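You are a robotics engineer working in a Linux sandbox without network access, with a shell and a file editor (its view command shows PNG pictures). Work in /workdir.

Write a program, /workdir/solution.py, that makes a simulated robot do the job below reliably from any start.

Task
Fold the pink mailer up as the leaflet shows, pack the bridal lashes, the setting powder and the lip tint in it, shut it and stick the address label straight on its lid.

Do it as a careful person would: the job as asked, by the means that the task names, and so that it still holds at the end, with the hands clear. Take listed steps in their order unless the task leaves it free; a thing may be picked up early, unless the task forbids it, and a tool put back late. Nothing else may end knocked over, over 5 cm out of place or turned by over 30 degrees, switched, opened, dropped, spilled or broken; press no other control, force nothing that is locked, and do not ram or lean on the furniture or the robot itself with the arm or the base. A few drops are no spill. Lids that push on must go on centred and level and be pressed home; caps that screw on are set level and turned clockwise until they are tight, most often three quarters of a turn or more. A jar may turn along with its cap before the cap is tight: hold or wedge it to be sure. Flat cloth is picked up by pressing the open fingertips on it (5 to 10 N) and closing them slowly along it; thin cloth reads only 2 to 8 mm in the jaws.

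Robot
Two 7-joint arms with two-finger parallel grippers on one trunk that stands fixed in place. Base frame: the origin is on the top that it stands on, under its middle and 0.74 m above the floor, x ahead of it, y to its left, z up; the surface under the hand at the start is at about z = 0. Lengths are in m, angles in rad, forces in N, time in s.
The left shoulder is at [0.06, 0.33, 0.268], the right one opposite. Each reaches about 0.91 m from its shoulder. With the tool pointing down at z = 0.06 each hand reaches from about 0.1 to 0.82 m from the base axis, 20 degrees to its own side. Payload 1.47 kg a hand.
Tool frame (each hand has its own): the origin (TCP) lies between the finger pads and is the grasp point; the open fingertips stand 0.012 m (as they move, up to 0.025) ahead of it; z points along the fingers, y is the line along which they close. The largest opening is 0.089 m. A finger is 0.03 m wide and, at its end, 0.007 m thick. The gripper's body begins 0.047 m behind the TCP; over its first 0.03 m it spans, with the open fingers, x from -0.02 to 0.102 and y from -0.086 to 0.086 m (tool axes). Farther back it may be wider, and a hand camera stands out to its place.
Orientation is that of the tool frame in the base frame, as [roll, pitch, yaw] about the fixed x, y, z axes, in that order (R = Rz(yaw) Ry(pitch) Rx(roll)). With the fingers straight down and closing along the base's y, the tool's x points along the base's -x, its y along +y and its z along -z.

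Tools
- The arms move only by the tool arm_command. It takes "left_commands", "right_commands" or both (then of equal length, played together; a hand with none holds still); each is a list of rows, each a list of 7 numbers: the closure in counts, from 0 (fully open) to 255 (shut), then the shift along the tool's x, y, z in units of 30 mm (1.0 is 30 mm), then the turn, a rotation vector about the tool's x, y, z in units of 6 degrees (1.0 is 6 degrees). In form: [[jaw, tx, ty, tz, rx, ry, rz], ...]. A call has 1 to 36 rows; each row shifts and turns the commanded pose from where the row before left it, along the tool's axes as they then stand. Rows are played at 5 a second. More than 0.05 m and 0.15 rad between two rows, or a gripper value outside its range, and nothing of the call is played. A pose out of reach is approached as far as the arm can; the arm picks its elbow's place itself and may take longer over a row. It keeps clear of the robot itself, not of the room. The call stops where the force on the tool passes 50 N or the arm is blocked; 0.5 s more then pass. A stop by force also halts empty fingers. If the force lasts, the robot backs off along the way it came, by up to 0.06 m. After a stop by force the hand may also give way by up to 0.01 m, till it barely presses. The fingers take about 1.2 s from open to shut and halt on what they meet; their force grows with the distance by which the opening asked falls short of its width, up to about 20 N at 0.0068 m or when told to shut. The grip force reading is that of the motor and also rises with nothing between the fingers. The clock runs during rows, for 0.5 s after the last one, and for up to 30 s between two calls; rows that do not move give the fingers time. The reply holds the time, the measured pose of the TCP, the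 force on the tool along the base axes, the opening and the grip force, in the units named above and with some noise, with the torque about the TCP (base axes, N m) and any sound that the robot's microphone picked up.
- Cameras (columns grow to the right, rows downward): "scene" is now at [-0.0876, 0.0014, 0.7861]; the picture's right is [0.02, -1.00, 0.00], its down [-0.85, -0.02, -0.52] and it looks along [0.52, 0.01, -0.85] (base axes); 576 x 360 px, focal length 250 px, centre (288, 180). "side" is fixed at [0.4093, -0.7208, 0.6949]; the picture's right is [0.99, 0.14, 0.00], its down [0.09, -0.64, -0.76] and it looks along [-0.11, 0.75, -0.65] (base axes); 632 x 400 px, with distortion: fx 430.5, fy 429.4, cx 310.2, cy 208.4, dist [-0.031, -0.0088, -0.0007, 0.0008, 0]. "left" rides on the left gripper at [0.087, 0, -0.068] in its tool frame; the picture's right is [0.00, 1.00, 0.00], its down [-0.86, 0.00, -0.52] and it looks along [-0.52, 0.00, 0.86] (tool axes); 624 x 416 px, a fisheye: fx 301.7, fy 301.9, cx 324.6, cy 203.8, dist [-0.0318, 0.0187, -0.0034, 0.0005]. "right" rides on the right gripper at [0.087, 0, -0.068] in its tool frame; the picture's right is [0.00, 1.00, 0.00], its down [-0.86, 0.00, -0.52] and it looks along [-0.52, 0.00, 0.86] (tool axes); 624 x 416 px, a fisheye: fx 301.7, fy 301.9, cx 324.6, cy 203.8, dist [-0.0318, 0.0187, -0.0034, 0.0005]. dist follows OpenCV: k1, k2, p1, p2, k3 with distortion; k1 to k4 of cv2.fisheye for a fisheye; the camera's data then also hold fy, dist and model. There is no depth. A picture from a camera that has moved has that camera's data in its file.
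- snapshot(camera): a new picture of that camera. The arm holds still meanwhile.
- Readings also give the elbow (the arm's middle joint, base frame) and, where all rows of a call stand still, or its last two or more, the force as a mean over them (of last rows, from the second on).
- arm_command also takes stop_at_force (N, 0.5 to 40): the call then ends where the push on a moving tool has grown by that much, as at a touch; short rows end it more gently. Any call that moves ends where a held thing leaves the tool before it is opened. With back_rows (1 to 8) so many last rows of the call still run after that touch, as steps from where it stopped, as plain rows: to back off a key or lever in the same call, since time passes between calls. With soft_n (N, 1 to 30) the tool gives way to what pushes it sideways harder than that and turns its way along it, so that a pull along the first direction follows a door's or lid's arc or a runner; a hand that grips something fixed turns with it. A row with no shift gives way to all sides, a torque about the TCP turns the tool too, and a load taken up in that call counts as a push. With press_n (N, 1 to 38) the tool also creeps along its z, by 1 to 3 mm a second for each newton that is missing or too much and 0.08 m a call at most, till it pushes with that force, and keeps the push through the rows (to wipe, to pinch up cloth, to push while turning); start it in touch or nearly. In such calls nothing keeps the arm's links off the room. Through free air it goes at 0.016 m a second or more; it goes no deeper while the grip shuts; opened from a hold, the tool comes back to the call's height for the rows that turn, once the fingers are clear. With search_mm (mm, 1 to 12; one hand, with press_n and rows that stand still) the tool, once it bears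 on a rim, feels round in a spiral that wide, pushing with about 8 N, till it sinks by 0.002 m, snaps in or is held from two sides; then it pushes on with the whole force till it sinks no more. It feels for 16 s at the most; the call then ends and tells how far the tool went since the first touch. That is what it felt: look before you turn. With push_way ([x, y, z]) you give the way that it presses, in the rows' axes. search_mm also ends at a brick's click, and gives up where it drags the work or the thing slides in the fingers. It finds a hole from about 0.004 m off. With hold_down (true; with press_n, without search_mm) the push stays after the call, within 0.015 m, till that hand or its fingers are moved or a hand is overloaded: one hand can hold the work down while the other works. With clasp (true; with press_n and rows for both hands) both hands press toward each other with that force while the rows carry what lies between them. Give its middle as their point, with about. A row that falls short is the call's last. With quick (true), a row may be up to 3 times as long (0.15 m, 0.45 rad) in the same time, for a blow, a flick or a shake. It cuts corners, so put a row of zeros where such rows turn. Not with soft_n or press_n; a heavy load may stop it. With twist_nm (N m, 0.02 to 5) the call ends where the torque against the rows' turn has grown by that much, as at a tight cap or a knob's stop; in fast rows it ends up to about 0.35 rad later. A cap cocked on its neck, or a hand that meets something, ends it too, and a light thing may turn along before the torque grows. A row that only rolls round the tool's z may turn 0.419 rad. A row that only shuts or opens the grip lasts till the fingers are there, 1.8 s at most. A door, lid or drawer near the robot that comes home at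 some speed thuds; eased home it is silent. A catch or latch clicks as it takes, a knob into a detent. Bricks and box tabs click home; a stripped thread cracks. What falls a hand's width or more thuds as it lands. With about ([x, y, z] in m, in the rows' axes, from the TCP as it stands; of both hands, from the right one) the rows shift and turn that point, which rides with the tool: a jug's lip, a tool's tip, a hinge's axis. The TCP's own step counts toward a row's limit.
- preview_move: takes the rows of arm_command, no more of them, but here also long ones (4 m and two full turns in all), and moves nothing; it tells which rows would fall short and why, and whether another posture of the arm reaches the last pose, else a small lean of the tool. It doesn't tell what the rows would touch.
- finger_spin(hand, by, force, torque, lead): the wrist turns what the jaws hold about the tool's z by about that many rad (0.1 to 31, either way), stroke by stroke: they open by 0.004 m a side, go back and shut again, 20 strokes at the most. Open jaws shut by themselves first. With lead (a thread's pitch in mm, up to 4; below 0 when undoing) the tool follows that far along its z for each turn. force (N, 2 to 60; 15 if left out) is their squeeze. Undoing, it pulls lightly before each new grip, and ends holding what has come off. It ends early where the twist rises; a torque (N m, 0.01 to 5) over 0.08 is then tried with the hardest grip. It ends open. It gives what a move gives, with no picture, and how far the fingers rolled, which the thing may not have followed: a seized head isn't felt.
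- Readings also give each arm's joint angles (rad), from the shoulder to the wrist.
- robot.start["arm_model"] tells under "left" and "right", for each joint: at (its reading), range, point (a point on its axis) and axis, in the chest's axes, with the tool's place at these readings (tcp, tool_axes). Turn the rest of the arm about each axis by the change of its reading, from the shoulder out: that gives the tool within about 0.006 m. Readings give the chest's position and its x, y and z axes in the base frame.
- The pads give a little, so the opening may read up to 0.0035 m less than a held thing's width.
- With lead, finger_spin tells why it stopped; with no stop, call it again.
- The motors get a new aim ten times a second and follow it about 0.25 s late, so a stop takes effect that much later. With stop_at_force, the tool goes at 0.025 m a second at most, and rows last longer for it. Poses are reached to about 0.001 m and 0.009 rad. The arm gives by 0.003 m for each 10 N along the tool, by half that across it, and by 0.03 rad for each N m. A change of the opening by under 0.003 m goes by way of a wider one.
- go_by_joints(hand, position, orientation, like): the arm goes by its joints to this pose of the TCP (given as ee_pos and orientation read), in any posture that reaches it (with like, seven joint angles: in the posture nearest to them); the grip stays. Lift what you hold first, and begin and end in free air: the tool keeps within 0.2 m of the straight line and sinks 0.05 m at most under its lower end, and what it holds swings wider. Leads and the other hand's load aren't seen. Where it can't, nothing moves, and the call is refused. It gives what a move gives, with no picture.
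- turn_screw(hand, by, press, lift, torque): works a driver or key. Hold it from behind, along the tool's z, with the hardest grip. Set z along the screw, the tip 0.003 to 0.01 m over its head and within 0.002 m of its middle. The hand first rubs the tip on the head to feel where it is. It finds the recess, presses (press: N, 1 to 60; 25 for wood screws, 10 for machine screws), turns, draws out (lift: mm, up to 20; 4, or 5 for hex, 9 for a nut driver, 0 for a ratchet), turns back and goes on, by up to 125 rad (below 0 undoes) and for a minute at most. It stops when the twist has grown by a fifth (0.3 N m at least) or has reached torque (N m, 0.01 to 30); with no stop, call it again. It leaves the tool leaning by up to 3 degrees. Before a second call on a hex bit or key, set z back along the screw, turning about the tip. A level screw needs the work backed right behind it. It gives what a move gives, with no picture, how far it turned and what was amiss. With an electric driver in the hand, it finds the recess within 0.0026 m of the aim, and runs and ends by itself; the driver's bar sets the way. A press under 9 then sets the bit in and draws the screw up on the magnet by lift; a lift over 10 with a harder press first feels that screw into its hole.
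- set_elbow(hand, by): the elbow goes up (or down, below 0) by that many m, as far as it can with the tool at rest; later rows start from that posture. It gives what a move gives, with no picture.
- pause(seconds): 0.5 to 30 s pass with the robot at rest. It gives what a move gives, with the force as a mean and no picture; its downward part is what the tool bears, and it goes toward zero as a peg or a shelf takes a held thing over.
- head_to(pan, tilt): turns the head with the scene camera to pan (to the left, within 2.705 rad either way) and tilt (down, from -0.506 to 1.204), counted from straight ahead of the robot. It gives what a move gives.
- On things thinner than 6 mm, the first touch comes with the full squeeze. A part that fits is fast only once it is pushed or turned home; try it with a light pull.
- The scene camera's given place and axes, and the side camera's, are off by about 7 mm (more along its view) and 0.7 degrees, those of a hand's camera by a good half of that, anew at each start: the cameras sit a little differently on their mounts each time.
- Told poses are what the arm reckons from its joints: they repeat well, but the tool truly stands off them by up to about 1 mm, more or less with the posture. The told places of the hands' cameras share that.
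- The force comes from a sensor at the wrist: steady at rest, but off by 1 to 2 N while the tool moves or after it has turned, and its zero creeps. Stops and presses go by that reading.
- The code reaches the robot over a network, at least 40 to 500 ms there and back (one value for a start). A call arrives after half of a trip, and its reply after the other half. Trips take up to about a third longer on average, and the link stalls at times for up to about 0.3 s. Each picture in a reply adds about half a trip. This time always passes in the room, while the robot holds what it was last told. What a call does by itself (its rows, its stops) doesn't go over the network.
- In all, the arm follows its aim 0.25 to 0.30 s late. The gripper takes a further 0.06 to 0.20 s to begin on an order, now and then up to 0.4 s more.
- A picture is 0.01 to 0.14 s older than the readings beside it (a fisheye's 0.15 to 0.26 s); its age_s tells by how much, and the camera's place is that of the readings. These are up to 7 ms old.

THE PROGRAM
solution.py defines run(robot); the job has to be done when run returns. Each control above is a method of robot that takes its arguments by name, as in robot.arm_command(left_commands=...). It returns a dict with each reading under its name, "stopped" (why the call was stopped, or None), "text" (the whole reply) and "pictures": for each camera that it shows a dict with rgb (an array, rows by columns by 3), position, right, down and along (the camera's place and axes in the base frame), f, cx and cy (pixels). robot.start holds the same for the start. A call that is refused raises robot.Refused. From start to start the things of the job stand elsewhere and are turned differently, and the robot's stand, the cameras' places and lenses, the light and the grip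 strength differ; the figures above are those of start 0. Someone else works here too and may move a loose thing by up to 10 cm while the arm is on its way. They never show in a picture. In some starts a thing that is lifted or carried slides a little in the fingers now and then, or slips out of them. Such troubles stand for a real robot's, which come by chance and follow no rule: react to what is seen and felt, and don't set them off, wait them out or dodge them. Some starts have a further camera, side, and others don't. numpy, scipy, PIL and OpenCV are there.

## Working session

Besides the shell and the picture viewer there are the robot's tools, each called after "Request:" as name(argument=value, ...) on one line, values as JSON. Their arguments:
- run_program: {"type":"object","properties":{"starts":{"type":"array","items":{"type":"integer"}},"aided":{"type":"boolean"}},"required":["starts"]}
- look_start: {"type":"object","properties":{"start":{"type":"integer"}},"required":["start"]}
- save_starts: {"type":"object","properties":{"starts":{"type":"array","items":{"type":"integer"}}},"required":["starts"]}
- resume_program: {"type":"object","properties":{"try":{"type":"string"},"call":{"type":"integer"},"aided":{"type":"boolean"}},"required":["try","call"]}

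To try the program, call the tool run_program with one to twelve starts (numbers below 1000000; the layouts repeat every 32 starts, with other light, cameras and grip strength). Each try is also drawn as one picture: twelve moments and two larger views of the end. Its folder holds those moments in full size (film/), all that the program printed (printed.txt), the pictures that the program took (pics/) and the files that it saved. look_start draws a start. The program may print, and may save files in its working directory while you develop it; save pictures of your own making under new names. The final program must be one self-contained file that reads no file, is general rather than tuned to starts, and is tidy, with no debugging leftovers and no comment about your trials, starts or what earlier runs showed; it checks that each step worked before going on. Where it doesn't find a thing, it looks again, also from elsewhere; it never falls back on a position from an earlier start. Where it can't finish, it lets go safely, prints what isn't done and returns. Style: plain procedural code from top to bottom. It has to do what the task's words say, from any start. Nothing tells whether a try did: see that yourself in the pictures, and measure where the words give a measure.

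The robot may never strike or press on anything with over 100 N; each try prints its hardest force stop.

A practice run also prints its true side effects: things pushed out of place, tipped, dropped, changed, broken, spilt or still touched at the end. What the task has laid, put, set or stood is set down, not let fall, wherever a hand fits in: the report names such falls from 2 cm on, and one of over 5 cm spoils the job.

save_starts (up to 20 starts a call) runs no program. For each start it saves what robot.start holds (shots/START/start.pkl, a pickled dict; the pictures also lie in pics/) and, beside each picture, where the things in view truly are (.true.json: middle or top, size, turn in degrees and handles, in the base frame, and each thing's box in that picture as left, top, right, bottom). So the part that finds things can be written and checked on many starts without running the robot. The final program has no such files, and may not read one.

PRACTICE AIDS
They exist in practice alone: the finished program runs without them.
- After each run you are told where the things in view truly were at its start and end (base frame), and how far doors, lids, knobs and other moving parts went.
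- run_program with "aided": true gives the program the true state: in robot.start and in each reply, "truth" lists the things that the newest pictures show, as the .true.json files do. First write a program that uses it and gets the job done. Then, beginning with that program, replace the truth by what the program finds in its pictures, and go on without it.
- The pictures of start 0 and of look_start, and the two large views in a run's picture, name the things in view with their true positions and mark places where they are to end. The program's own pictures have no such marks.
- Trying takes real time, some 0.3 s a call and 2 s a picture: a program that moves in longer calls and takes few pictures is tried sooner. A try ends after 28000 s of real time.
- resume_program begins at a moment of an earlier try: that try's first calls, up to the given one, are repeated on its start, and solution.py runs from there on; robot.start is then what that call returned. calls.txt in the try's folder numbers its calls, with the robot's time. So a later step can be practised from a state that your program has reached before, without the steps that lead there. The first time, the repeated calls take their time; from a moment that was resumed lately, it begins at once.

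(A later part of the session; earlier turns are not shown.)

```bash
cd /workdir; cat dev/core.py dev/room.py
```

```text
import re
from collections import defaultdict
from contextlib import suppress

import cv2
import numpy as np
from scipy import ndimage
from scipy.spatial.transform import Rotation

HANDS = ('left', 'right')
SIDES = (1, -1)
LEFTWARD = {'left': 1, 'right': -1}
SHOULDER = {'left': np.array([60.0, 330.0, 268.0]), 'right': np.array([60.0, -330.0, 268.0])}
FINGERS_DOWN = np.diag([1.0, -1.0, -1.0])
UP = np.array([0.0, 0.0, 1.0])
OPEN = 88.8
TIP = (0, 0, 25)
ROOM_CORNER = np.array([-500, -800, 0])
FRONT_CREASE, BACK_CREASE = np.array([0, -51.5, 1.5]), np.array([0, 51.5, 1.5])
# Balls that cover a hand: centre in the tool's frame, radius, and the share of the opening by which each moves aside.
HAND_BALLS = np.array([(0, 0, 8, 20, 0.4), (0, 0, 8, 20, -0.4), (0, 30, -35, 25, 0.3), (0, -30, -35, 25, -0.3), (0, 0, -75, 52, 0),
                       (-35, 0, -100, 30, 0), (89, 0, -80, 28, 0), (0, 0, -160, 45, 0), (0, 0, -240, 55, 0)])
POWDER, LASHES, TINT, LABEL = 'setting powder', 'bridal lashes', 'lip tint', 'address label'
SIZE = {POWDER: (56, 56, 17), LASHES: (100, 50, 17), TINT: (105, 24, 19), LABEL: (89, 44, 0)}
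TOP = {POWDER: 21, LASHES: 21, TINT: 23, LABEL: 76}

S = {'aim': {}, 'gap': {}, 'table': {}, 'things': {}, 'room': np.full((1, 1, 1), 99.0), 'packed': [], 'clicked': False,
     'carrier': None, 'load': None, 'labeller': None, 'slant': 0, 'retreat': None, 'reviewed': None}
M = defaultdict(float)


class Failed(Exception):
    pass


def expect(condition, trouble):
    if not condition:
        raise Failed(trouble)


# ---------------------------------------------------------------- geometry

def turn(axis, degrees):
    if isinstance(axis, str):
        axis = np.eye(3)['xyz'.index(axis)]
    return cv2.Rodrigues(np.radians(degrees) * np.array(axis, float))[0]


def heading(degrees):
    return np.array([np.cos(np.radians(degrees)), np.sin(np.radians(degrees)), 0.0])


def bearing(vector):
    return np.degrees(np.arctan2(vector[..., 1], vector[..., 0]))


def wrap(degrees, period=360):
    return (degrees + period / 2) % period - period / 2


def mailer_place():
    return np.array([M['x'], M['y'], M['yaw']])


def mailer_axes():
    return turn('z', M['yaw'])


def to_base(points):
    return np.asarray(points, float) @ mailer_axes().T + (M['x'], M['y'], 0)


def to_mailer(points):
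    return (np.asarray(points, float) - (M['x'], M['y'], 0)) @ mailer_axes()


def squared(yaw):
    """The nearest yaw at which the mailer lies square across the robot's front."""
    return yaw - wrap(yaw - 90, 180)


def hand_on(side):
    """The hand on the mailer's right (+1) or left (-1)."""
    return 'left' if side * heading(M['yaw'])[1] > 0 else 'right'


def side_of(hand):
    return 1 if hand_on(1) == hand else -1


def partner(hand):
    return HANDS[hand == 'left']


def nearer_hand(name):
    return HANDS[int(S['things'][name][0][1] < 0)]


def tool(azimuth, pitch=0, roll=0):
    """Tool axes with the camera toward the azimuth; pitch swings the fingers that way, roll to its left."""
    return turn('z', azimuth) @ FINGERS_DOWN @ turn('y', pitch) @ turn('x', roll)


def at(point, axes, spot=TIP):
    """The pose that puts a spot of the tool on a point of the mailer's frame."""
    axes = mailer_axes() @ axes
    return to_base(point) - axes @ np.array(spot, float), axes


def swung(where, pivot, axis, degrees):
    """A pose turned about an axis of the mailer's frame."""
    rotation = mailer_axes() @ turn(axis, degrees) @ mailer_axes().T
    return to_base(pivot) + rotation @ (where[0] - to_base(pivot)), rotation @ where[1]


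def ahead(gap):
    """How far the fingertips stand ahead of the TCP at an opening."""
    return np.sqrt(55 ** 2 - (gap / 2 - 9) ** 2) - 29.3


# ---------------------------------------------------------------- motion

def note(reply):
    S['reply'] = reply
    S['clicked'] |= 'click' in reply.get('text', '')
    return reply


def pose(hand):
    reply = S['reply']
    return 1000 * np.array(reply[hand + '_ee_pos']), Rotation.from_euler('xyz', reply[hand + '_orientation']).as_matrix()


def force(hand):
    return np.array(S['reply'].get(hand + '_mean force', S['reply'][hand + '_force']))


def opening(hand):
    return 1000 * S['reply'][hand + '_opening']


def wait(seconds):
    note(S['robot'].pause(seconds=seconds))


def line(start, end, step=45.0, swing=0.14):
    shift = end[0] - start[0]
    spin = Rotation.from_matrix(start[1].T @ end[1]).as_rotvec()
    count = max(1, int(np.ceil(max(np.linalg.norm(shift) / step, np.linalg.norm(spin) / swing) - 1e-6)))
    return [(start[0] + shift * k / count, start[1] @ Rotation.from_rotvec(spin * k / count).as_matrix(), *end[2:])
            for k in range(1, count + 1)]


def way_back(hand, path):
    """The way that a stopped hand came, backward from where it stands."""
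    reached = np.argmin([abs(balls(where[:2]) - balls(pose(hand))).sum() for where in path])
    return path[:max(reached, 1)][::-1]


def play(ways, step=45.0, **options):
    """Moves the hands through their waypoints (position, axes[, opening]). Tells whether they got through."""
    paths, starts, S['retreat'] = {}, dict(S['aim']), None
    for hand, way in ways.items():
        paths[hand], gap = [], S['gap'][hand]
        for start, end in zip([S['aim'][hand]] + way, way):
            gap = end[2] if len(end) > 2 else gap
            paths[hand] += line(start, (*end[:2], gap), step)
    first, length = 0, max(len(path) for path in paths.values())
    while first < length:
        commands = {}
        for hand, path in paths.items():
            rows = commands[hand + '_commands'] = []
            for k in range(first, min(length, first + 36)):
                position, axes, S['gap'][hand] = path[min(k, len(path) - 1)]
                before, frame = S['aim'][hand]
                rows.append([float(np.clip(255 * (1 - S['gap'][hand] / OPEN), 0, 255))]
                            + (frame.T @ (position - before) / 30).tolist()
                            + (Rotation.from_matrix(frame.T @ axes).as_rotvec(degrees=True) / 6).tolist())
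                S['aim'][hand] = (position, axes)
        reply = note(S['robot'].arm_command(**commands, **options))
        cut = re.search(r'(?:stopped|out of reach).*?row (\d+)', reply['text'])
        first += int(cut.group(1)) if cut else 36
        if cut or reply['stopped']:
            settle(*HANDS if reply['stopped'] else paths)
            if 'left the tool' not in reply['text']:
                S['retreat'] = {hand: way_back(hand, [starts[hand]] + path[:first]) for hand, path in paths.items()}
                return False
        elif 'press_n' in options:
            for hand in paths:
                S['aim'][hand] = shifted(pose(hand), -force(hand) / [2, 2, 3])
    return True


def move(ways, **options):
    expect(play(ways, **options), 'a hand was stopped on its way')


def shifted(where, by):
    return where[0] + np.array(by, float), where[1]


def nudge(hand, by, **options):
    return play({hand: [shifted(S['aim'][hand], by)]}, **options)


def settle(*hands):
    """Takes the measured pose of hands in free air as their aim."""
    for hand in hands:
        S['aim'][hand] = pose(hand)


def wrist(where):
    return where[0] - 247 * where[1][:, 2]


def twist_and_lean(hand, where):
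    """Splits an attitude into a turn about the vertical, within the wrist's range, and a lean."""
    along = where[1][:, 2]
    axis = np.cross(-UP, along)
    lean = axis / (np.linalg.norm(axis) + 1e-12) * np.arccos(np.clip(-along[2], -1, 1))
    ways = [where[0] - SHOULDER[hand], wrist(where) - SHOULDER[hand], Rotation.from_rotvec(-lean).apply(where[1][:, 0])]
    return np.unwrap(bearing(np.array(ways)) + (0, 17 * LEFTWARD[hand], 0), period=360)[-1], lean


def balls(where):
    return where[0] + (HAND_BALLS[:, :3] + HAND_BALLS[:, 4:] * (0, sum(where[2:]), 0)) @ where[1].T


def clearance(points):
    return ndimage.map_coordinates(S['room'], np.moveaxis(points - ROOM_CORNER, -1, 0) / 10, order=1, mode='nearest')


def spare_reach(hand, wrists):
    distance = np.linalg.norm(wrists - SHOULDER[hand], axis=-1)
    apart = np.linalg.norm((wrists - SHOULDER[partner(hand)])[..., :2], axis=-1)
    return np.minimum.reduce([distance - 222, 655 - distance, apart - 240])


def spare(hand, where):
    return min(spare_reach(hand, wrist(where)), *clearance(balls(where)) - HAND_BALLS[:, 3])


def clear_of(other, where):
    """The pose, shifted level as far as it takes to keep clear of the other hand."""
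    away = (balls(where) - balls(other)).mean(0) * [1, 1, 0]
    for shift in range(0, 150, 5):
        moved = shifted(where, shift * away / np.linalg.norm(away))
        if (np.linalg.norm(balls(moved)[:, None] - balls(other), axis=2) - HAND_BALLS[:, 3] - HAND_BALLS[:, 3:]).min() > 25:
            break
    return moved


def route(hand, goal, height, other=None):
    """Waypoints up to a height that clears the mailer, across round the arm's own base, and down to the goal."""
    start, foot = S['aim'][hand], SHOULDER[hand] * [1, 1, 0]
    ends = [np.hstack([where[0] - foot, bearing(where[0] - foot), *twist_and_lean(hand, where)]) for where in (start, goal)]
    wound = ends[0][3] + LEFTWARD[hand] * np.clip(np.degrees(S['reply'][hand + '_joint angles'][6]), -90, 90)
    ends[0][4] = wound + wrap(ends[0][4] - wound)
    change, nearest = ends[1] - ends[0], min(225, *(np.hypot(*end[:2]) for end in ends))
    count = max(np.linalg.norm(change[:3]) / 42, abs(change[3]) / 10, np.linalg.norm([np.radians(change[4]), *change[5:]]) / 0.13)
    card = to_base(np.vstack([outline[1] for outline in folded(M).values()]))
    across = []
    for x, y, z, way, twist, *lean in np.linspace(*ends, 2 + int(count)):
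        where = foot + max(np.hypot(x, y), nearest) * heading(way) + z * UP, Rotation.from_rotvec(lean).as_matrix() @ tool(twist)
        for centre, radius in zip(balls(where), HAND_BALLS[:, 3] + 10):
            under = card[np.linalg.norm((card - centre)[:, :2], axis=1) < radius, 2]
            height = max(height, under.max(initial=0) + radius + z - centre[2])
        across.append(where)
    across = [(np.maximum(position, (-np.inf, -np.inf, height)), axes) for position, axes in across]
    for k, where in enumerate(across[1:-1], 1):
        out = heading(bearing(where[0] - foot))
        where = shifted(where, out * max(range(-120, 81, 10), key=lambda by: min(spare(hand, shifted(where, by * out)), 15) - abs(by) / 8))
        across[k] = clear_of(other, where) if other else where
    return across[:1] + [(*where, *goal[2:]) for where in across[1:]] + [goal]


def elbow_swing(hand):
    """How far the elbow stands off the upright plane through shoulder and wrist."""
    return abs((1000 * np.array(S['reply'][hand + '_elbow']) - SHOULDER[hand]) @ heading(bearing(wrist(pose(hand)) - SHOULDER[hand]) + 90))


def travel(goals, height=130):
    idle = [S['aim'][hand] for hand in HANDS if hand not in goals]
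    done = play({hand: route(hand, goal, height, *idle) for hand, goal in goals.items()})
    settle(*goals)
    expect(done, 'an arm could not get to its place')
    for hand in goals:
        if elbow_swing(hand) > 130 and abs(S['reply'][hand + '_joint angles'][2]) < 1.4:
            note(S['robot'].set_elbow(hand=hand, by=0.15))


def straighten(hand):
    """Untwists an arm whose upper link has wound round on the way."""
    joints = S['reply'][hand + '_joint angles']
    if abs(joints[2]) > 0.6 or elbow_swing(hand) > 80:
        position, axes = pose(hand)
        radial = np.radians(bearing(wrist((position, axes)) - SHOULDER[hand]))
        twist, mirror = radial - np.radians(twist_and_lean(hand, (position, axes))[0]), -LEFTWARD[hand]
        like = [mirror * radial, joints[1] * np.cos(joints[2]), 0, joints[3], 0, joints[5], mirror * twist]
        with suppress(S['robot'].Refused):
            note(S['robot'].go_by_joints(hand=hand, position=(position / 1000).tolist(), like=like,
                                         orientation=Rotation.from_matrix(axes).as_euler('xyz').tolist()))
        settle(hand)


def hold(hand, against=(0, 0, 0), push=30):
    """Presses the card down under the fingertips, by stages, leaning against the push to come."""
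    wanted, stiffness = force(hand) + mailer_axes() @ against + push * UP, 3
    for _ in range(16):
        excess = force(hand) - wanted
        if abs(excess).max() < 3.5:
            break
        step = np.clip(excess / (4, 4, stiffness), -2.5, 2.5)
        move({hand: [shifted(S['aim'][hand], step)] * 3})
        if step[2] < -2:
            stiffness = max(stiffness, (wanted + excess - force(hand))[2] / step[2])
    expect(excess[2] > -push / 2, 'the fingers found nothing to press on')


def let_up(hand, by=20):
    play({hand: [shifted(pose(hand), UP * by)]})
    settle(hand)



# ---------------------------------------------------------------- the room on the table

def park(hand, y=None, height=130):
    """Takes a hand high up beside the mailer, with its camera on it."""
    y = M['y'] if y is None else y
    position = np.array([np.clip(M['x'], 270, 400), y + 250 * LEFTWARD[hand], 260])
    if np.linalg.norm(position - S['aim'][hand][0]) > 45:
        travel({hand: (position, tool(bearing(position - (M['x'], y, 0))), OPEN * (hand != S['labeller']))}, height)
        straighten(hand)


def review(*creases):
    """Parks the free hands and finds the mailer again."""
    for hand in HANDS:
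        if hand != S['carrier']:
            park(hand)
    if S['reviewed'] is not S['reply']:
        locate(*creases)
        S['reviewed'] = S['reply']


def look_from(*stands, middle=0):
    """Views of both hands from mirrored stands (x, y, z, azimuth, pitch)."""
    views = []
    for x, y, z, azimuth, pitch in stands:
        travel({hand: (np.array([x, middle + side * y, z], float), tool(side * azimuth, pitch), OPEN) for hand, side in zip(HANDS, SIDES)})
        views += look(*HANDS)
    return views


def search(names, views):
    """Finds things in the views, and looks from more places while one is missing."""
    for stand in ((320, 360, 250, 0, 15), (230, 560, 250, 25, 10), (250, 170, 220, -30, 0), (130, 570, 220, 70, 10), (400, 470, 220, 60, 5), None):
        missing = []
        for name in names:
            found = find(views, name, TOP[name], S['things'][TINT][0] if name == POWDER and TINT in S['things'] else None)
            if found:
                S['things'][name] = found
            else:
                missing.append(name)
        if not missing:
            return
        if stand:
            views += look_from(stand)
    raise Failed(f'the {missing[0]} was not found')


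def survey():
    """Finds everything, learns how the cameras sit from the flat blank, and maps the free room."""
    views = look_from((320, 360, 250, 0, 15), (230, 560, 250, 25, 10))
    scene = look('scene')
    expect(find_blank(scene[0]) > 0.6, 'the flat mailer was not found')
    near = look_from((290, 150, 200, -25, 5), (310, 250, 260, 85, 0), middle=M['y']) + scene
    fit(near + views[:2], {'x': 30, 'y': 30, 'yaw': 10, **{(camera, k): (4 if k < 3 else 2) * (1 if camera in HANDS else 2)
                                                           for camera in S['table'] for k in range(6)}})
    expect(bareness(near) < 0.03, 'the mailer did not lie still')
    views += near
    search((LABEL, LASHES, TINT, POWDER), views)
    map_room(views)


def map_room(views):
    """Notes where the table ends, and how far each place above it is from the nearest obstacle."""
    x, y, z = np.meshgrid(*(np.arange(low, high + 1, 10.0) for low, high in zip(ROOM_CORNER, (1100, 800, 400))), indexing='ij', sparse=True)

    def outside(name, back, length, width):
        centre, yaw = S['things'][name]
        local = (x - centre[0] + 1j * (y - centre[1])) * np.exp(-1j * np.radians(yaw))
        return np.maximum(abs(local.real) - length / 2, abs(local.imag - back) - width / 2)

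    tray, feeder = outside(TINT, 0, 160, 260), outside(LABEL, 46, 120, 148)
    robot = (np.hypot(x, y) < 52) & (z < 65) | (abs(y) < 25) & (x > -30 - z / 8) & (x < np.where(z < 125, 75, 55 - z / 8))
    robot |= np.hypot(x - 60, abs(y) - 330) < np.where(z < 180, 64, 115)
    votes = sum(from_above(view, view['green'] | (silhouette(view, M) > 0), (300, 0, 0), 800, 10).T for view in views)
    taken = ndimage.binary_opening(votes < 1.3, np.ones((4, 4)))[..., None] & ~ndimage.binary_dilation(robot[..., :1], iterations=2)
    taken &= np.minimum(tray, feeder) > 20
    far = x[(x > 330) & (taken[:, abs(y.ravel()) < 200].mean(1, keepdims=True) > 0.15) | (x > 600)].min() - 5
    if heading(M['yaw'])[1] < 0:
        # The mailer's lid points to the leaflet, which leans away from it.
        height, S['edge'] = np.maximum(55 * taken, np.minimum(28 * np.cumsum(taken & (x > far), 0), 270)), np.inf
    else:
        height, S['edge'] = 55 * (taken & (x < far - 10)), far
    solid = (z < height) | (tray < 4) & (z < 25) | (feeder < 4) & (z < 85) | robot & (z > 15)
    S['room'] = ndimage.distance_transform_edt(~solid, 10) - 5


def placed(points, places):
    """Points of the mailer's frame in the base frame, for many places (x, y, yaw) of the mailer."""
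    flat = (points @ [1, 1j, 0]) * np.exp(1j * np.radians(places[..., 2:])) + places[..., :1] + 1j * places[..., 1:2]
    return np.stack(np.broadcast_arrays(flat.real, flat.imag, points[:, 2]), -1)


def hand_margin(hand, way, places, gripping=False):
    """How much reach, wrist turn and room a hand has to spare along a way that rides with the mailer."""
    margin, twist = np.inf, LEFTWARD[hand] * 17
    for where in way:
        wrists = placed(to_mailer([wrist(where)]), places)[..., 0, :]
        out = wrists - SHOULDER[hand]
        distance, radial = np.linalg.norm(out, axis=-1), bearing(out) - places[..., 2] + M['yaw']
        wound = twist_and_lean(hand, where)[0] - radial
        twist = wound if gripping else twist + wrap(wound - twist)
        dip = np.radians(np.interp(distance, (300, 500, 660), (65, 56, 37))) - np.arcsin(out[..., 2] / distance)
        forearm = np.stack([np.cos(dip) * np.cos(np.radians(radial)), np.cos(dip) * np.sin(np.radians(radial)), -np.sin(dip)], -1)
        forearm = forearm @ where[1][:, :2]
        last_joint = abs(twist + wrap(bearing(forearm) - twist))
        dodge = np.linalg.norm(forearm, axis=-1) * np.sin(np.radians(np.clip(last_joint - 175, -90, 90)))
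        turning = np.interp(LEFTWARD[hand] * twist, (-360, -163, -155, 160, 192, 197, 360), (-400, 0, 14, 14, 4, 0, -400))
        room = (clearance(placed(to_mailer(balls(where)), places)) - HAND_BALLS[:, 3]).min(-1)
        margin = np.minimum(margin, np.minimum.reduce([spare_reach(hand, wrists), turning, 13 - 45 * dodge, room]))
    return margin


def table_margin(points, places):
    return S['edge'] - placed(np.array([(x, y, 0) for x, y in points]), places)[..., 0].max(-1)


def card_margin(bends, places):
    return np.min([clearance(placed(outline[1], places)).min(-1) for outline in folded({**M, **bends}).values()], axis=0) - 5


def way_to_room(grips, needs, pressed=((0, -15),), bends=(), facing=None):
    """The places by which the gripping hands can slide the mailer to the nearest one with room for the next step.

    There the hands can go the needed ways, the pressed points are over the table, and the card can bend.
    """
    start, facing = mailer_place(), facing or squared(M['yaw'])
    spans = (24, 22, 12 if abs(wrap(M['yaw'] - facing)) < 60 else 36)
    places = start + np.stack(np.meshgrid(*(np.arange(-n, n + 1) for n in spans), indexing='ij'), -1) * (10, 10, 5)
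    passing = np.minimum.reduce([card_margin({}, places), table_margin([(0, 20)], places)]
                                + [hand_margin(hand, [where], places, True) for hand, where in grips.items()])
    askew = abs(wrap(places[..., 2] - facing))
    margin = np.minimum.reduce([passing, table_margin(pressed, places), 5 * (55 - askew), places[..., 0] - 120]
                               + [card_margin(bend, places) for bend in bends]
                               + [hand_margin(hand, way, places) for hand, way in needs])
    toll, cost = 1 + np.minimum(passing - 8, 0) ** 2 / 4, np.full(margin.shape, 1e6)
    cost[spans] = 0
    strides = np.linalg.norm(np.indices((3, 3, 3)) - 1, axis=0)
    for _ in range(2 * max(spans)):
        cost = np.minimum(cost, ndimage.grey_erosion(cost, structure=-strides, mode='nearest') + toll)
    worth = np.minimum(margin, 12) - (askew / 22) ** 2 - np.maximum(cost, cost[passing > 8].min(initial=1e6)) / 8
    cells = [np.array(np.unravel_index(worth.argmax(), cost.shape))]
    if margin[spans] > min(margin[tuple(cells[0])] - 3, 6):
        return []
    cost = np.pad(cost, 1, constant_values=1e6)
    while tuple(cells[-1]) != spans:
        around = cost[tuple(slice(k, k + 3) for k in cells[-1])] + strides
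        cells.append(cells[-1] - 1 + np.unravel_index(around.argmin(), around.shape))
    return [places[tuple(cell)] for cell in cells[::-1]]


def along(hands, path):
    """The ways of hands that ride with the mailer through a row of places."""
    return {hand: [(placed(to_mailer([position]), place)[0], turn('z', place[2] - M['yaw']) @ axes) for place in path]
            for hand, (position, axes) in S['aim'].items() if hand in hands}


def slide(hands, path):
    move(along(hands, path))
    M['x'], M['y'], M['yaw'] = path[-1]


def make_room(needs, *more, **options):
    """Slides the mailer in the carrier's grip to where the ways, each given with the side of its hand, have room."""
    hand = S['carrier']
    needs = [(hand_on(side), way) for side, way in needs]
    if M['front'] > 45:
        needs.append((partner(hand), [front_grip(-side_of(hand))]))
    path = way_to_room({hand: S['aim'][hand]}, needs, *more, **options)
    if path:
        park(partner(hand), (min if hand == 'left' else max)(place[1] for place in path))
        slide([hand], path)
        check_grip()
        review()
```

```bash
cd /workdir; cat dev/fold.py
```

```text
# ---------------------------------------------------------------- holding the mailer

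def outward(side, pitch=0, lean=0):
    """Tool axes with the camera toward a side; the hand leans toward the mailer's front."""
    return tool(90 - 90 * side, pitch, lean * side)


def check_grip():
    expect(1.5 < opening(S['carrier']) < 10, 'the card is not in the fingers')


def let_go(hand, gap=40, back=45):
    grip = S['aim'][hand]
    move({hand: [(*grip, gap), shifted(grip, -back * grip[1][:, 2])]})
    settle(hand)


def release():
    hand, S['carrier'] = S['carrier'], None
    if hand:
        let_go(hand, 24 if S['packed'] else 40)


def on_blank(side, y):
    return at((55 * side, y, 6), tool(-90))


def front_grip(side, offset=0, pitch=-20):
    return at(FRONT_CREASE + (offset * side, 0, 38), outward(side, pitch))


def grip_front(side, *manner):
    """Makes the hand on that side the carrier: it pinches the front wall."""
    hand = hand_on(side)
    if S['carrier'] != hand:
        release()
        review('front')
        upright = front_grip(side, *manner)
        grip = swung(swung(upright, FRONT_CREASE, 'x', M['base']), BACK_CREASE, 'x', -M['base'])
        travel({hand: (*shifted(grip, -50 * grip[1][:, 2]), 24 if S['packed'] else 66)})
        S['carrier'] = hand
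        move({hand: [grip, (*grip, 0), upright]})
        check_grip()
        M.update(front=90, base=0)


# ---------------------------------------------------------------- folding

def raise_flap(worker, crease, length, rest, angles, lean):
    """Folds a flap over till it sets. Under a flat one the two fingers work their way one after the other."""
    out, side, gap, rise = np.sign(crease[1]), side_of(worker), 44, 8
    half, level = gap / 2 + 2.3, np.zeros(3)

    def behind(angle, lap, inset=0, pitch=0, roll=0, yaw=0):
        axes = tool(-90, out * pitch) @ turn('z', out * side * yaw) @ turn('x', side * roll)
        edge = (0, out * (length - inset + half * np.sin(np.radians(abs(yaw)))), -1.5)
        spot = (16 * out, 0, ahead(gap) - lap + half * np.tan(np.radians(roll)))
        return at(crease + turn('x', out * angle) @ edge + level, axes, spot)

    if rest > 15:
        travel({worker: (*behind(rest, 16, -5), gap)})
        hold(partner(worker), (0, -3 * out, 0))
    else:
        beside = behind(0, 0, -5, yaw=3)
        travel({worker: (*shifted(beside, 5 * UP), gap)})
        nudge(worker, -11 * UP, step=2, stop_at_force=5)
        level[2] = pose(worker)[0][2] - beside[0][2] + 0.4
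        expect(abs(level[2]) < 3, 'the fingers did not meet the table beside the flap')
        hold(partner(worker), (0, -3 * out, 0))
        move({worker: [behind(0, 0, -1, yaw=3)]})
        roll, lifted = np.degrees(np.arcsin(rise / 2 / half)), np.degrees(rise / length)
        way = [behind(0, 0, yaw=3)] * 6 + [behind(0, 0, roll=roll * k / 4, yaw=3) for k in range(1, 5)]
        way += [behind(0, 0, roll=roll, yaw=yaw) for yaw in (0, -3, -3)]
        way += [behind(lifted * (1 + k), rise, roll=roll * (1 - k), yaw=-3) for k in (0.5, 1)]
        way += [behind(angle, rise) for angle in np.linspace(2 * lifted, 35, 7)[1:]]
        move({worker: way}, press_n=7, push_way=[float(out), 0, 0])
        rest = 35
    way = [behind(a, max(10, 8 + (a - 35) / 6), 3 * (a < 45), lean * max(a - 35, 0) / 62) for a in (25, 35, 45, 60, 75, 90) if a > rest]
    way += [behind(a, 0, 17, lean) for a in angles]
    move({worker: way})
    wait(7)
    move({worker: way[-2::-1]})
    let_up(partner(worker))
    settle(worker)


def raise_front(side):
    review('front')
    travel({hand_on(side): (*on_blank(side, 22), 0)})
    raise_flap(hand_on(-side), FRONT_CREASE - (45 * side, 0, 0), 68.8, M['front'], (105, 120, 132, 142), 25)
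    M['front'] = 80
    review('front')
    expect(M['front'] > 70, 'the front wall does not stand')


def raise_tuck(side):
    """Stands the tuck flap up as a handle."""
    travel({hand_on(-side): (*at((-60 * side, 140, 6), tool(-90, -12)), 0)})
    raise_flap(hand_on(side), np.array([28 * side, 220.1, 1.5]), 61.9, M['tuck'], (105, 118), 12)
    M['tuck'] = 68
    review('tuck')
    expect(M['tuck'] > 50, 'the tuck flap does not stand')


def tuck_grip(side, back, base=0):
    """The pose that holds the tuck flap with the back wall and the base swung up so far."""
    attitude = turn('x', -14)
    root = FRONT_CREASE + turn('x', base) @ ((20 * side, 103, 0) + turn('x', back) @ (0, 168.6, 0))
    return at(root + attitude @ (0, 0, 30), attitude @ outward(side, -15))


def grip_tuck(side):
    """Makes the hand on that side the carrier: it pinches the tuck flap."""
    hand = hand_on(side)
    if S['carrier'] != hand:
        review('back', 'tuck')
        if M['back'] + M['tuck'] < 38:
            raise_tuck(side)
        M['back'] *= M['back'] > 8
        grip = tuck_grip(side, M['back'])
        travel({hand: (*shifted(grip, -45 * grip[1][:, 2]), 50 if M['back'] + M['tuck'] > 60 else 80)})
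        S['carrier'] = hand
        move({hand: [grip, (*grip, 0)]})
        check_grip()
        M['tuck'] = 76 - M['back']


def lift_lid(side):
    """Draws the blank out by its tuck flap and creases the back wall by swinging the lid up."""
    lifter, holder = hand_on(side), hand_on(-side)
    grip_tuck(side)
    make_room([(side, [tuck_grip(side, 50), tuck_grip(side, 100)]), (-side, [on_blank(-side, -58)])], bends=[{'back': 100, 'tuck': -24}])
    travel({holder: (*on_blank(-side, -58), 0)})
    hold(holder, (0, -2, 0))
    move({lifter: [tuck_grip(side, angle) for angle in range(10, 101, 10) if angle > M['back']]})
    wait(6)
    move({lifter: [tuck_grip(side, angle) for angle in (90, 80, 70, 58, 45)]})
    M.update(back=45, tuck=31)
    let_up(holder, 60)
    check_grip()


def lever_front(side):
    """Starts the front wall's crease by lifting the base, with the lid, by the tuck flap."""
    lifter, holder = hand_on(side), hand_on(-side)
    grip_tuck(side)
    at_front = [at((45 * side, y, z), tool(-90, pitch)) for y, z, pitch in ((-136, 10, 0), (-105, 48, -10), (-70, 48, -22))]
    make_room([(side, [tuck_grip(side, 35, 60)]), (side, at_front), (side, [front_grip(side, 55, -5)]),
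               (-side, [on_blank(-side, -71), on_blank(-side, 22)])], bends=[{'base': 30, 'back': 75}])
    travel({holder: (*on_blank(-side, -71), 0)})
    hold(holder, (0, -2, 0))
    move({lifter: [tuck_grip(side, np.interp(base, (0, 60), (45, 35)), base) for base in range(10, 61, 10)]})
    wait(4)
    move({lifter: [tuck_grip(side, 40, 45), tuck_grip(side, 45, 25)]})
    let_up(holder, 60)
    move({lifter: [tuck_grip(side, 45, 12), tuck_grip(side, 45)]})
    check_grip()
    release()
    M.update(front=25, back=45, tuck=15)
    review('back', 'lid', 'tuck', 'front')
    expect(M['back'] > 22 and M['front'] > 10, 'the creases have not set')


def lever_back(side):
    """Creases the back wall by swinging the base up by its front wall."""
    lifter, holder = hand_on(side), hand_on(-side)

    def on_back():
        return at((-55 * side, 90, 7), outward(-side, 0, -5))

    def raised(*angles):
        return [swung(swung(S['aim'][lifter], FRONT_CREASE, 'x', 0.67 * angle), BACK_CREASE, 'x', -angle) for angle in angles]

    grip_front(side, 55, -5)
    make_room([(side, raised(34, 68)), (-side, [on_back()])], [(-55 * side, 70)], [{'back': 12}, {'back': 28}])
    up, down, home = raised(11, 22, 33, 44, 55, 68), raised(58, 46, 34), raised(22, 10, 0)
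    travel({holder: (*on_back(), 0)})
    hold(holder, push=27)
    move({lifter: up})
    wait(2)
    move({lifter: down})
    let_up(holder, 100)
    move({lifter: home})
    M['back'] = 27
    check_grip()
    review('back')
    expect(M['back'] > 18, 'the back wall is not creased')


def push_back(side):
    """Pushes the lid up by the root of its wing, then presses the creased back wall far over, so that it springs back to upright."""
    holder, worker = hand_on(-side), hand_on(side)
    # A pressing arm gives way forward, which lengthens or shortens its lever on the wall.
    lever = 62 - 2.5 * heading(M['yaw'])[1]

    def on_base(forward=0, above=0):
        return at((-70 * side, -28 - forward, 5 + above), tool(-90, -17), (16, 0, 25))

    def behind(x, radius, angle, lean, lap=0, above=0):
        axes = tool(90, -lean, side * np.interp(x, (0, 100), (0, 10)))
        position, axes = at(BACK_CREASE + (x * side, 0, above) + turn('x', angle) @ (0, radius, -1.5), axes, (-16, 0, 25 - lap))
        # The hand is edge-on beside the lid, and it crosses the wing's crease with its leading corner raised.
        return position, axes @ turn('z', side * (-90 if lap else 20 * (x > 0)))

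    def pushing():
        rest = min(M['back'], 68)
        way = [behind(104, 180, rest - 2 - rest ** 2 / 600, 8, 30)]
        way += [behind(104, 155, angle, np.interp(angle, (45, 60, 75, 90), (8, 10, 14, 22)), lap)
                for angle, lap in zip(np.linspace(rest + 5, 90, 5), (30, 24, 20, 18, 18))]
        way += [behind(*p) for p in ((98, 128, 98, 22), (60, 115, 100, 22), (-10, 90, 100, 22))]
        way += [behind(-55, 69, *p) for p in ((103, 22, 0, 13), (116, 22, 0, 11), (130, 24, 0, 7))]
        return way + [behind(-55, lever + 2, 143, 26), behind(-55, lever, 152, 27)]

    def leaving():
        return [behind(-55, lever - 2, a, 26) for a in (152, 135, 115, 95, 65)] + [behind(-10, 90, 35, 24, 1), behind(20, 140, 28, 15, 1)]

    review('back', 'lid')
    if M['back'] > 79:
        return
    grip_front(side, 55, -5)
    make_room([(side, pushing() + leaving()), (-side, [on_base(), on_base(15, 40), on_base(50, 200)])],
              [(-70 * side, -28), (-55 * side, -28)], [{'back': angle} for angle in (120, 148)])
    if M['back'] < 40:
        # The lid still outweighs the base, so the front wall stays in the grip till the base is held.
        move({worker: [swung(S['aim'][worker], FRONT_CREASE, 'x', 18)]})
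    else:
        release()
        review('front', 'back')
    travel({holder: (*on_base(), 0)})
    hold(holder, (0, -3, 0))
    release()
    travel({worker: (*pushing()[0], 0)})
    free = force(worker)
    move({worker: pushing()[1:]}, step=15)
    expect((force(worker) - free)[2] > 5, 'the lid slipped off the fingers')
    let_up(holder, 12)
    play({holder: [on_base(15, 40), on_base(45, 140), on_base(50, 200)]})
    nudge(worker, mailer_axes() @ (0, 1, -12), step=5)
    for _ in range(5):
        if (force(worker) - free)[2] < 27:
            nudge(worker, -3 * UP, step=1.5)
    M.update({'front': 75, 'back': 86, 'lid': -25, ('back ear', 1): -24, ('back ear', -1): -24})
    park(holder)
    wait(5)
    move({worker: leaving()})
    settle(worker)
    review('front', 'back', 'lid')
    expect(M['back'] > 79, 'the back wall does not stand')


def behind_ear(side, wall, angle, reach=37, clear=0):
    """The pose that pushes the ear of the back (+1) or front (-1) wall to an angle. A wall that is still loose gives way."""
    sine, cosine = heading(angle)[1::-1]
    give = np.interp(angle, (0, 90, 170), (0, 0.6, 2)) * (wall > 0 and M['outer', -side] < 45)
    off = 1.5 + (5 if wall > 0 else 8) * abs(cosine) + clear
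    point = (side * (90 + reach * cosine + off * max(0, sine)), wall * (51.5 - reach * sine + off * cosine + give),
             np.interp(angle, (30, 150), (28 if wall > 0 else 22, 17)))
    lean = np.interp(angle, (30, 150), (0, 25 if wall > 0 else -10))
    return at(point, outward(side, np.interp(angle, (10, 70, 150), (-40 if wall > 0 else -25, -25, -15)), lean), (-16, 0, 25))


def ear_way(side, wall):
    start = ((-40, 64, 22), (-40, 33, 22), (-25, 35, 5)) if wall > 0 else ((0, 58, 20), (0, 37, 20))
    way = [behind_ear(side, wall, *p) for p in start] + [behind_ear(side, wall, a) for a in (0, 30, 60, 90, 120, 145, 160, 170)]
    return [shifted(way[1], 40 * side * heading(M['yaw'])) if wall > 0 else way[0]] + way[1:]


def fold_ears(side):
    worker = hand_on(side)
    make_room([(side, ear_way(side, 1)[::2] + ear_way(side, -1)[::3])], [(88 * side, -10), (0, -15)])
    travel({worker: (*ear_way(side, 1)[0], 0)})
    for wall, name in ((1, 'back ear'), (-1, 'front ear')):
        move({worker: ear_way(side, wall)})
        wait(4)
        move({worker: [behind_ear(side, wall, a) for a in (150, 120, 90, 60)] + [behind_ear(side, wall, 30, 70)]})
        M[name, side] = 90


def right_back_wall(side):
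    """Pushes the back wall upright again by the lid's edge, since folding its ear leans it out."""
    def pushing():
        return [at((45 * side, y, z), tool(-90, 5), (16, 0, 25)) for y, z in ((225, 125), (200, 140), (170, 165), (120, 188), (70, 195))]

    make_room([(side, pushing())])
    way = pushing()
    travel({hand_on(side): (*way[0], 0)})
    move({hand_on(side): way})
    move({hand_on(side): way[:1:-1] + [shifted(way[1], 35 * UP)]})


def astride(side, x, z, gap, lean):
    """The pose of open fingers astride a side wall, by the place of the inner fingertip."""
    return (*at((side * x, -3, z), tool(-90, 0, -lean * side), (0, gap / 2 * side, ahead(gap))), gap)


def rolling(side):
    return [astride(side, *p) for p in ((58, 70, 40, 20), (57, 55, 40, 15), (56, 42, 40, 8), (55, 32, 40, 0), (55, 19, 40, 0))]


def raise_side(side):
    """Tilts the mailer to get under a flat side flap, raises it and bends it over the ears."""
    holder, worker = hand_on(-side), hand_on(side)
    loose = M['outer', -side] < 45
    far = 236.4 if loose else 94.8
    tilt = np.degrees(np.arcsin(65 / (far + 93.3)))

    def tilted(share, lean):
        return swung(swung(grip, FRONT_CREASE, 'x', lean * loose), (-far * side, 0, 1.5), 'y', -side * tilt * share)

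    def under(share, angle, clear=0):
        x, z, _ = (far + 93.3) * heading(tilt * share) + 143 * heading(angle)
        return at((side * (x - far + clear), -5, z), tool(-90, 0, -20 * side), (0, 13 * side, -10))

    grip = S['aim'][holder]
    make_room([(side, [under(1, tilt - 4, 25), under(1, 30), under(0, 55), *rolling(side)[::2]]), (-side, [grip, tilted(1, 10)])],
              [(88 * side, -10), (0, -15), (-far * side, 0)])
    grip = S['aim'][holder]
    travel({worker: (*shifted(under(1, tilt - 4, 25), 70 * UP), 0)})
    move({holder: [tilted(0, 10), tilted(1, 10)]})
    check_grip()
    move({worker: [under(1, tilt - 4, 25), under(1, tilt - 4, 5)]})
    steps = ((1, tilt + 4, 10), (1, 30, 10), (0.67, 37, 10), (0.33, 45, 10), (0, 55, 10), (0, 65, 5), (0, 76, 0), (0, 88, 0))
    move({worker: [under(share, angle) for share, angle, _ in steps], holder: [tilted(share, lean) for share, _, lean in steps]})
    check_grip()
    move({worker: [astride(side, *p) for p in ((90, 108, 15, 20), (78, 104, 30, 20), (66, 96, 40, 20), (59, 84, 40, 20))]})


def catch_side(side):
    """Raises a rolled side flap that has sprung back half way."""
    def catching():
        return [astride(side, *p) for p in ((125, 105, 80, 25), (115, 72, 80, 25), (75, 82, 75, 25), (45, 86, 65, 25), (50, 78, 50, 22))]

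    make_room([(side, catching() + rolling(side)[::2])], [(88 * side, -10), (0, -15)])
    review(('outer', side), 'lid')
    travel({hand_on(side): catching()[0]})
    move({hand_on(side): catching()}, step=15)


def roll_side(side):
    """Rolls the raised side flap down inside till its tab is at the slot."""
    def wedge(z, span, gap=15):
        return astride(side, 94.8 - span, z, gap, -np.degrees((gap - span) / (71 - z)))

    worker = hand_on(side)
    M.update({('outer', side): 42, ('top', side): 42, ('inner', side): 62})
    move({worker: rolling(side) + [wedge(*p) for p in ((19, 32, 32), (20, 24, 25), (22, 18, 20), (24, 12), (24, 12), (24, 12))]})
    move({worker: [wedge(*p) for p in ((26, 10), (27, 8), (27, 6), (24, 5), (18, 6), (17, 10), (18, 14))]}, step=1)
    let_go(worker, 30, 72)


def press_tab(side):
    worker = hand_on(side)
    move({worker: [(*at((88 * side, -5, 92), tool(-90)), 0), at((88 * side, -5, 77), tool(-90))]})
    move({worker: [S['aim'][worker]] * 8}, press_n=14)
    let_up(worker)


def make_side(side):
    grip_front(-side)
    if M['front ear', side] < 45:
        fold_ears(side)
        S['clicked'] = False
    if not S['clicked']:
        if M['outer', -side] < 45:
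            right_back_wall(side)
        if M['top', side]:
            catch_side(side)
        else:
            raise_side(side)
        roll_side(side)
        press_tab(side)
    expect(S['clicked'], 'the side wall did not click home')
    M.update({'back': 86, **{(name, side): 90 for name in ('outer', 'top', 'inner')}})
    review('lid')
```

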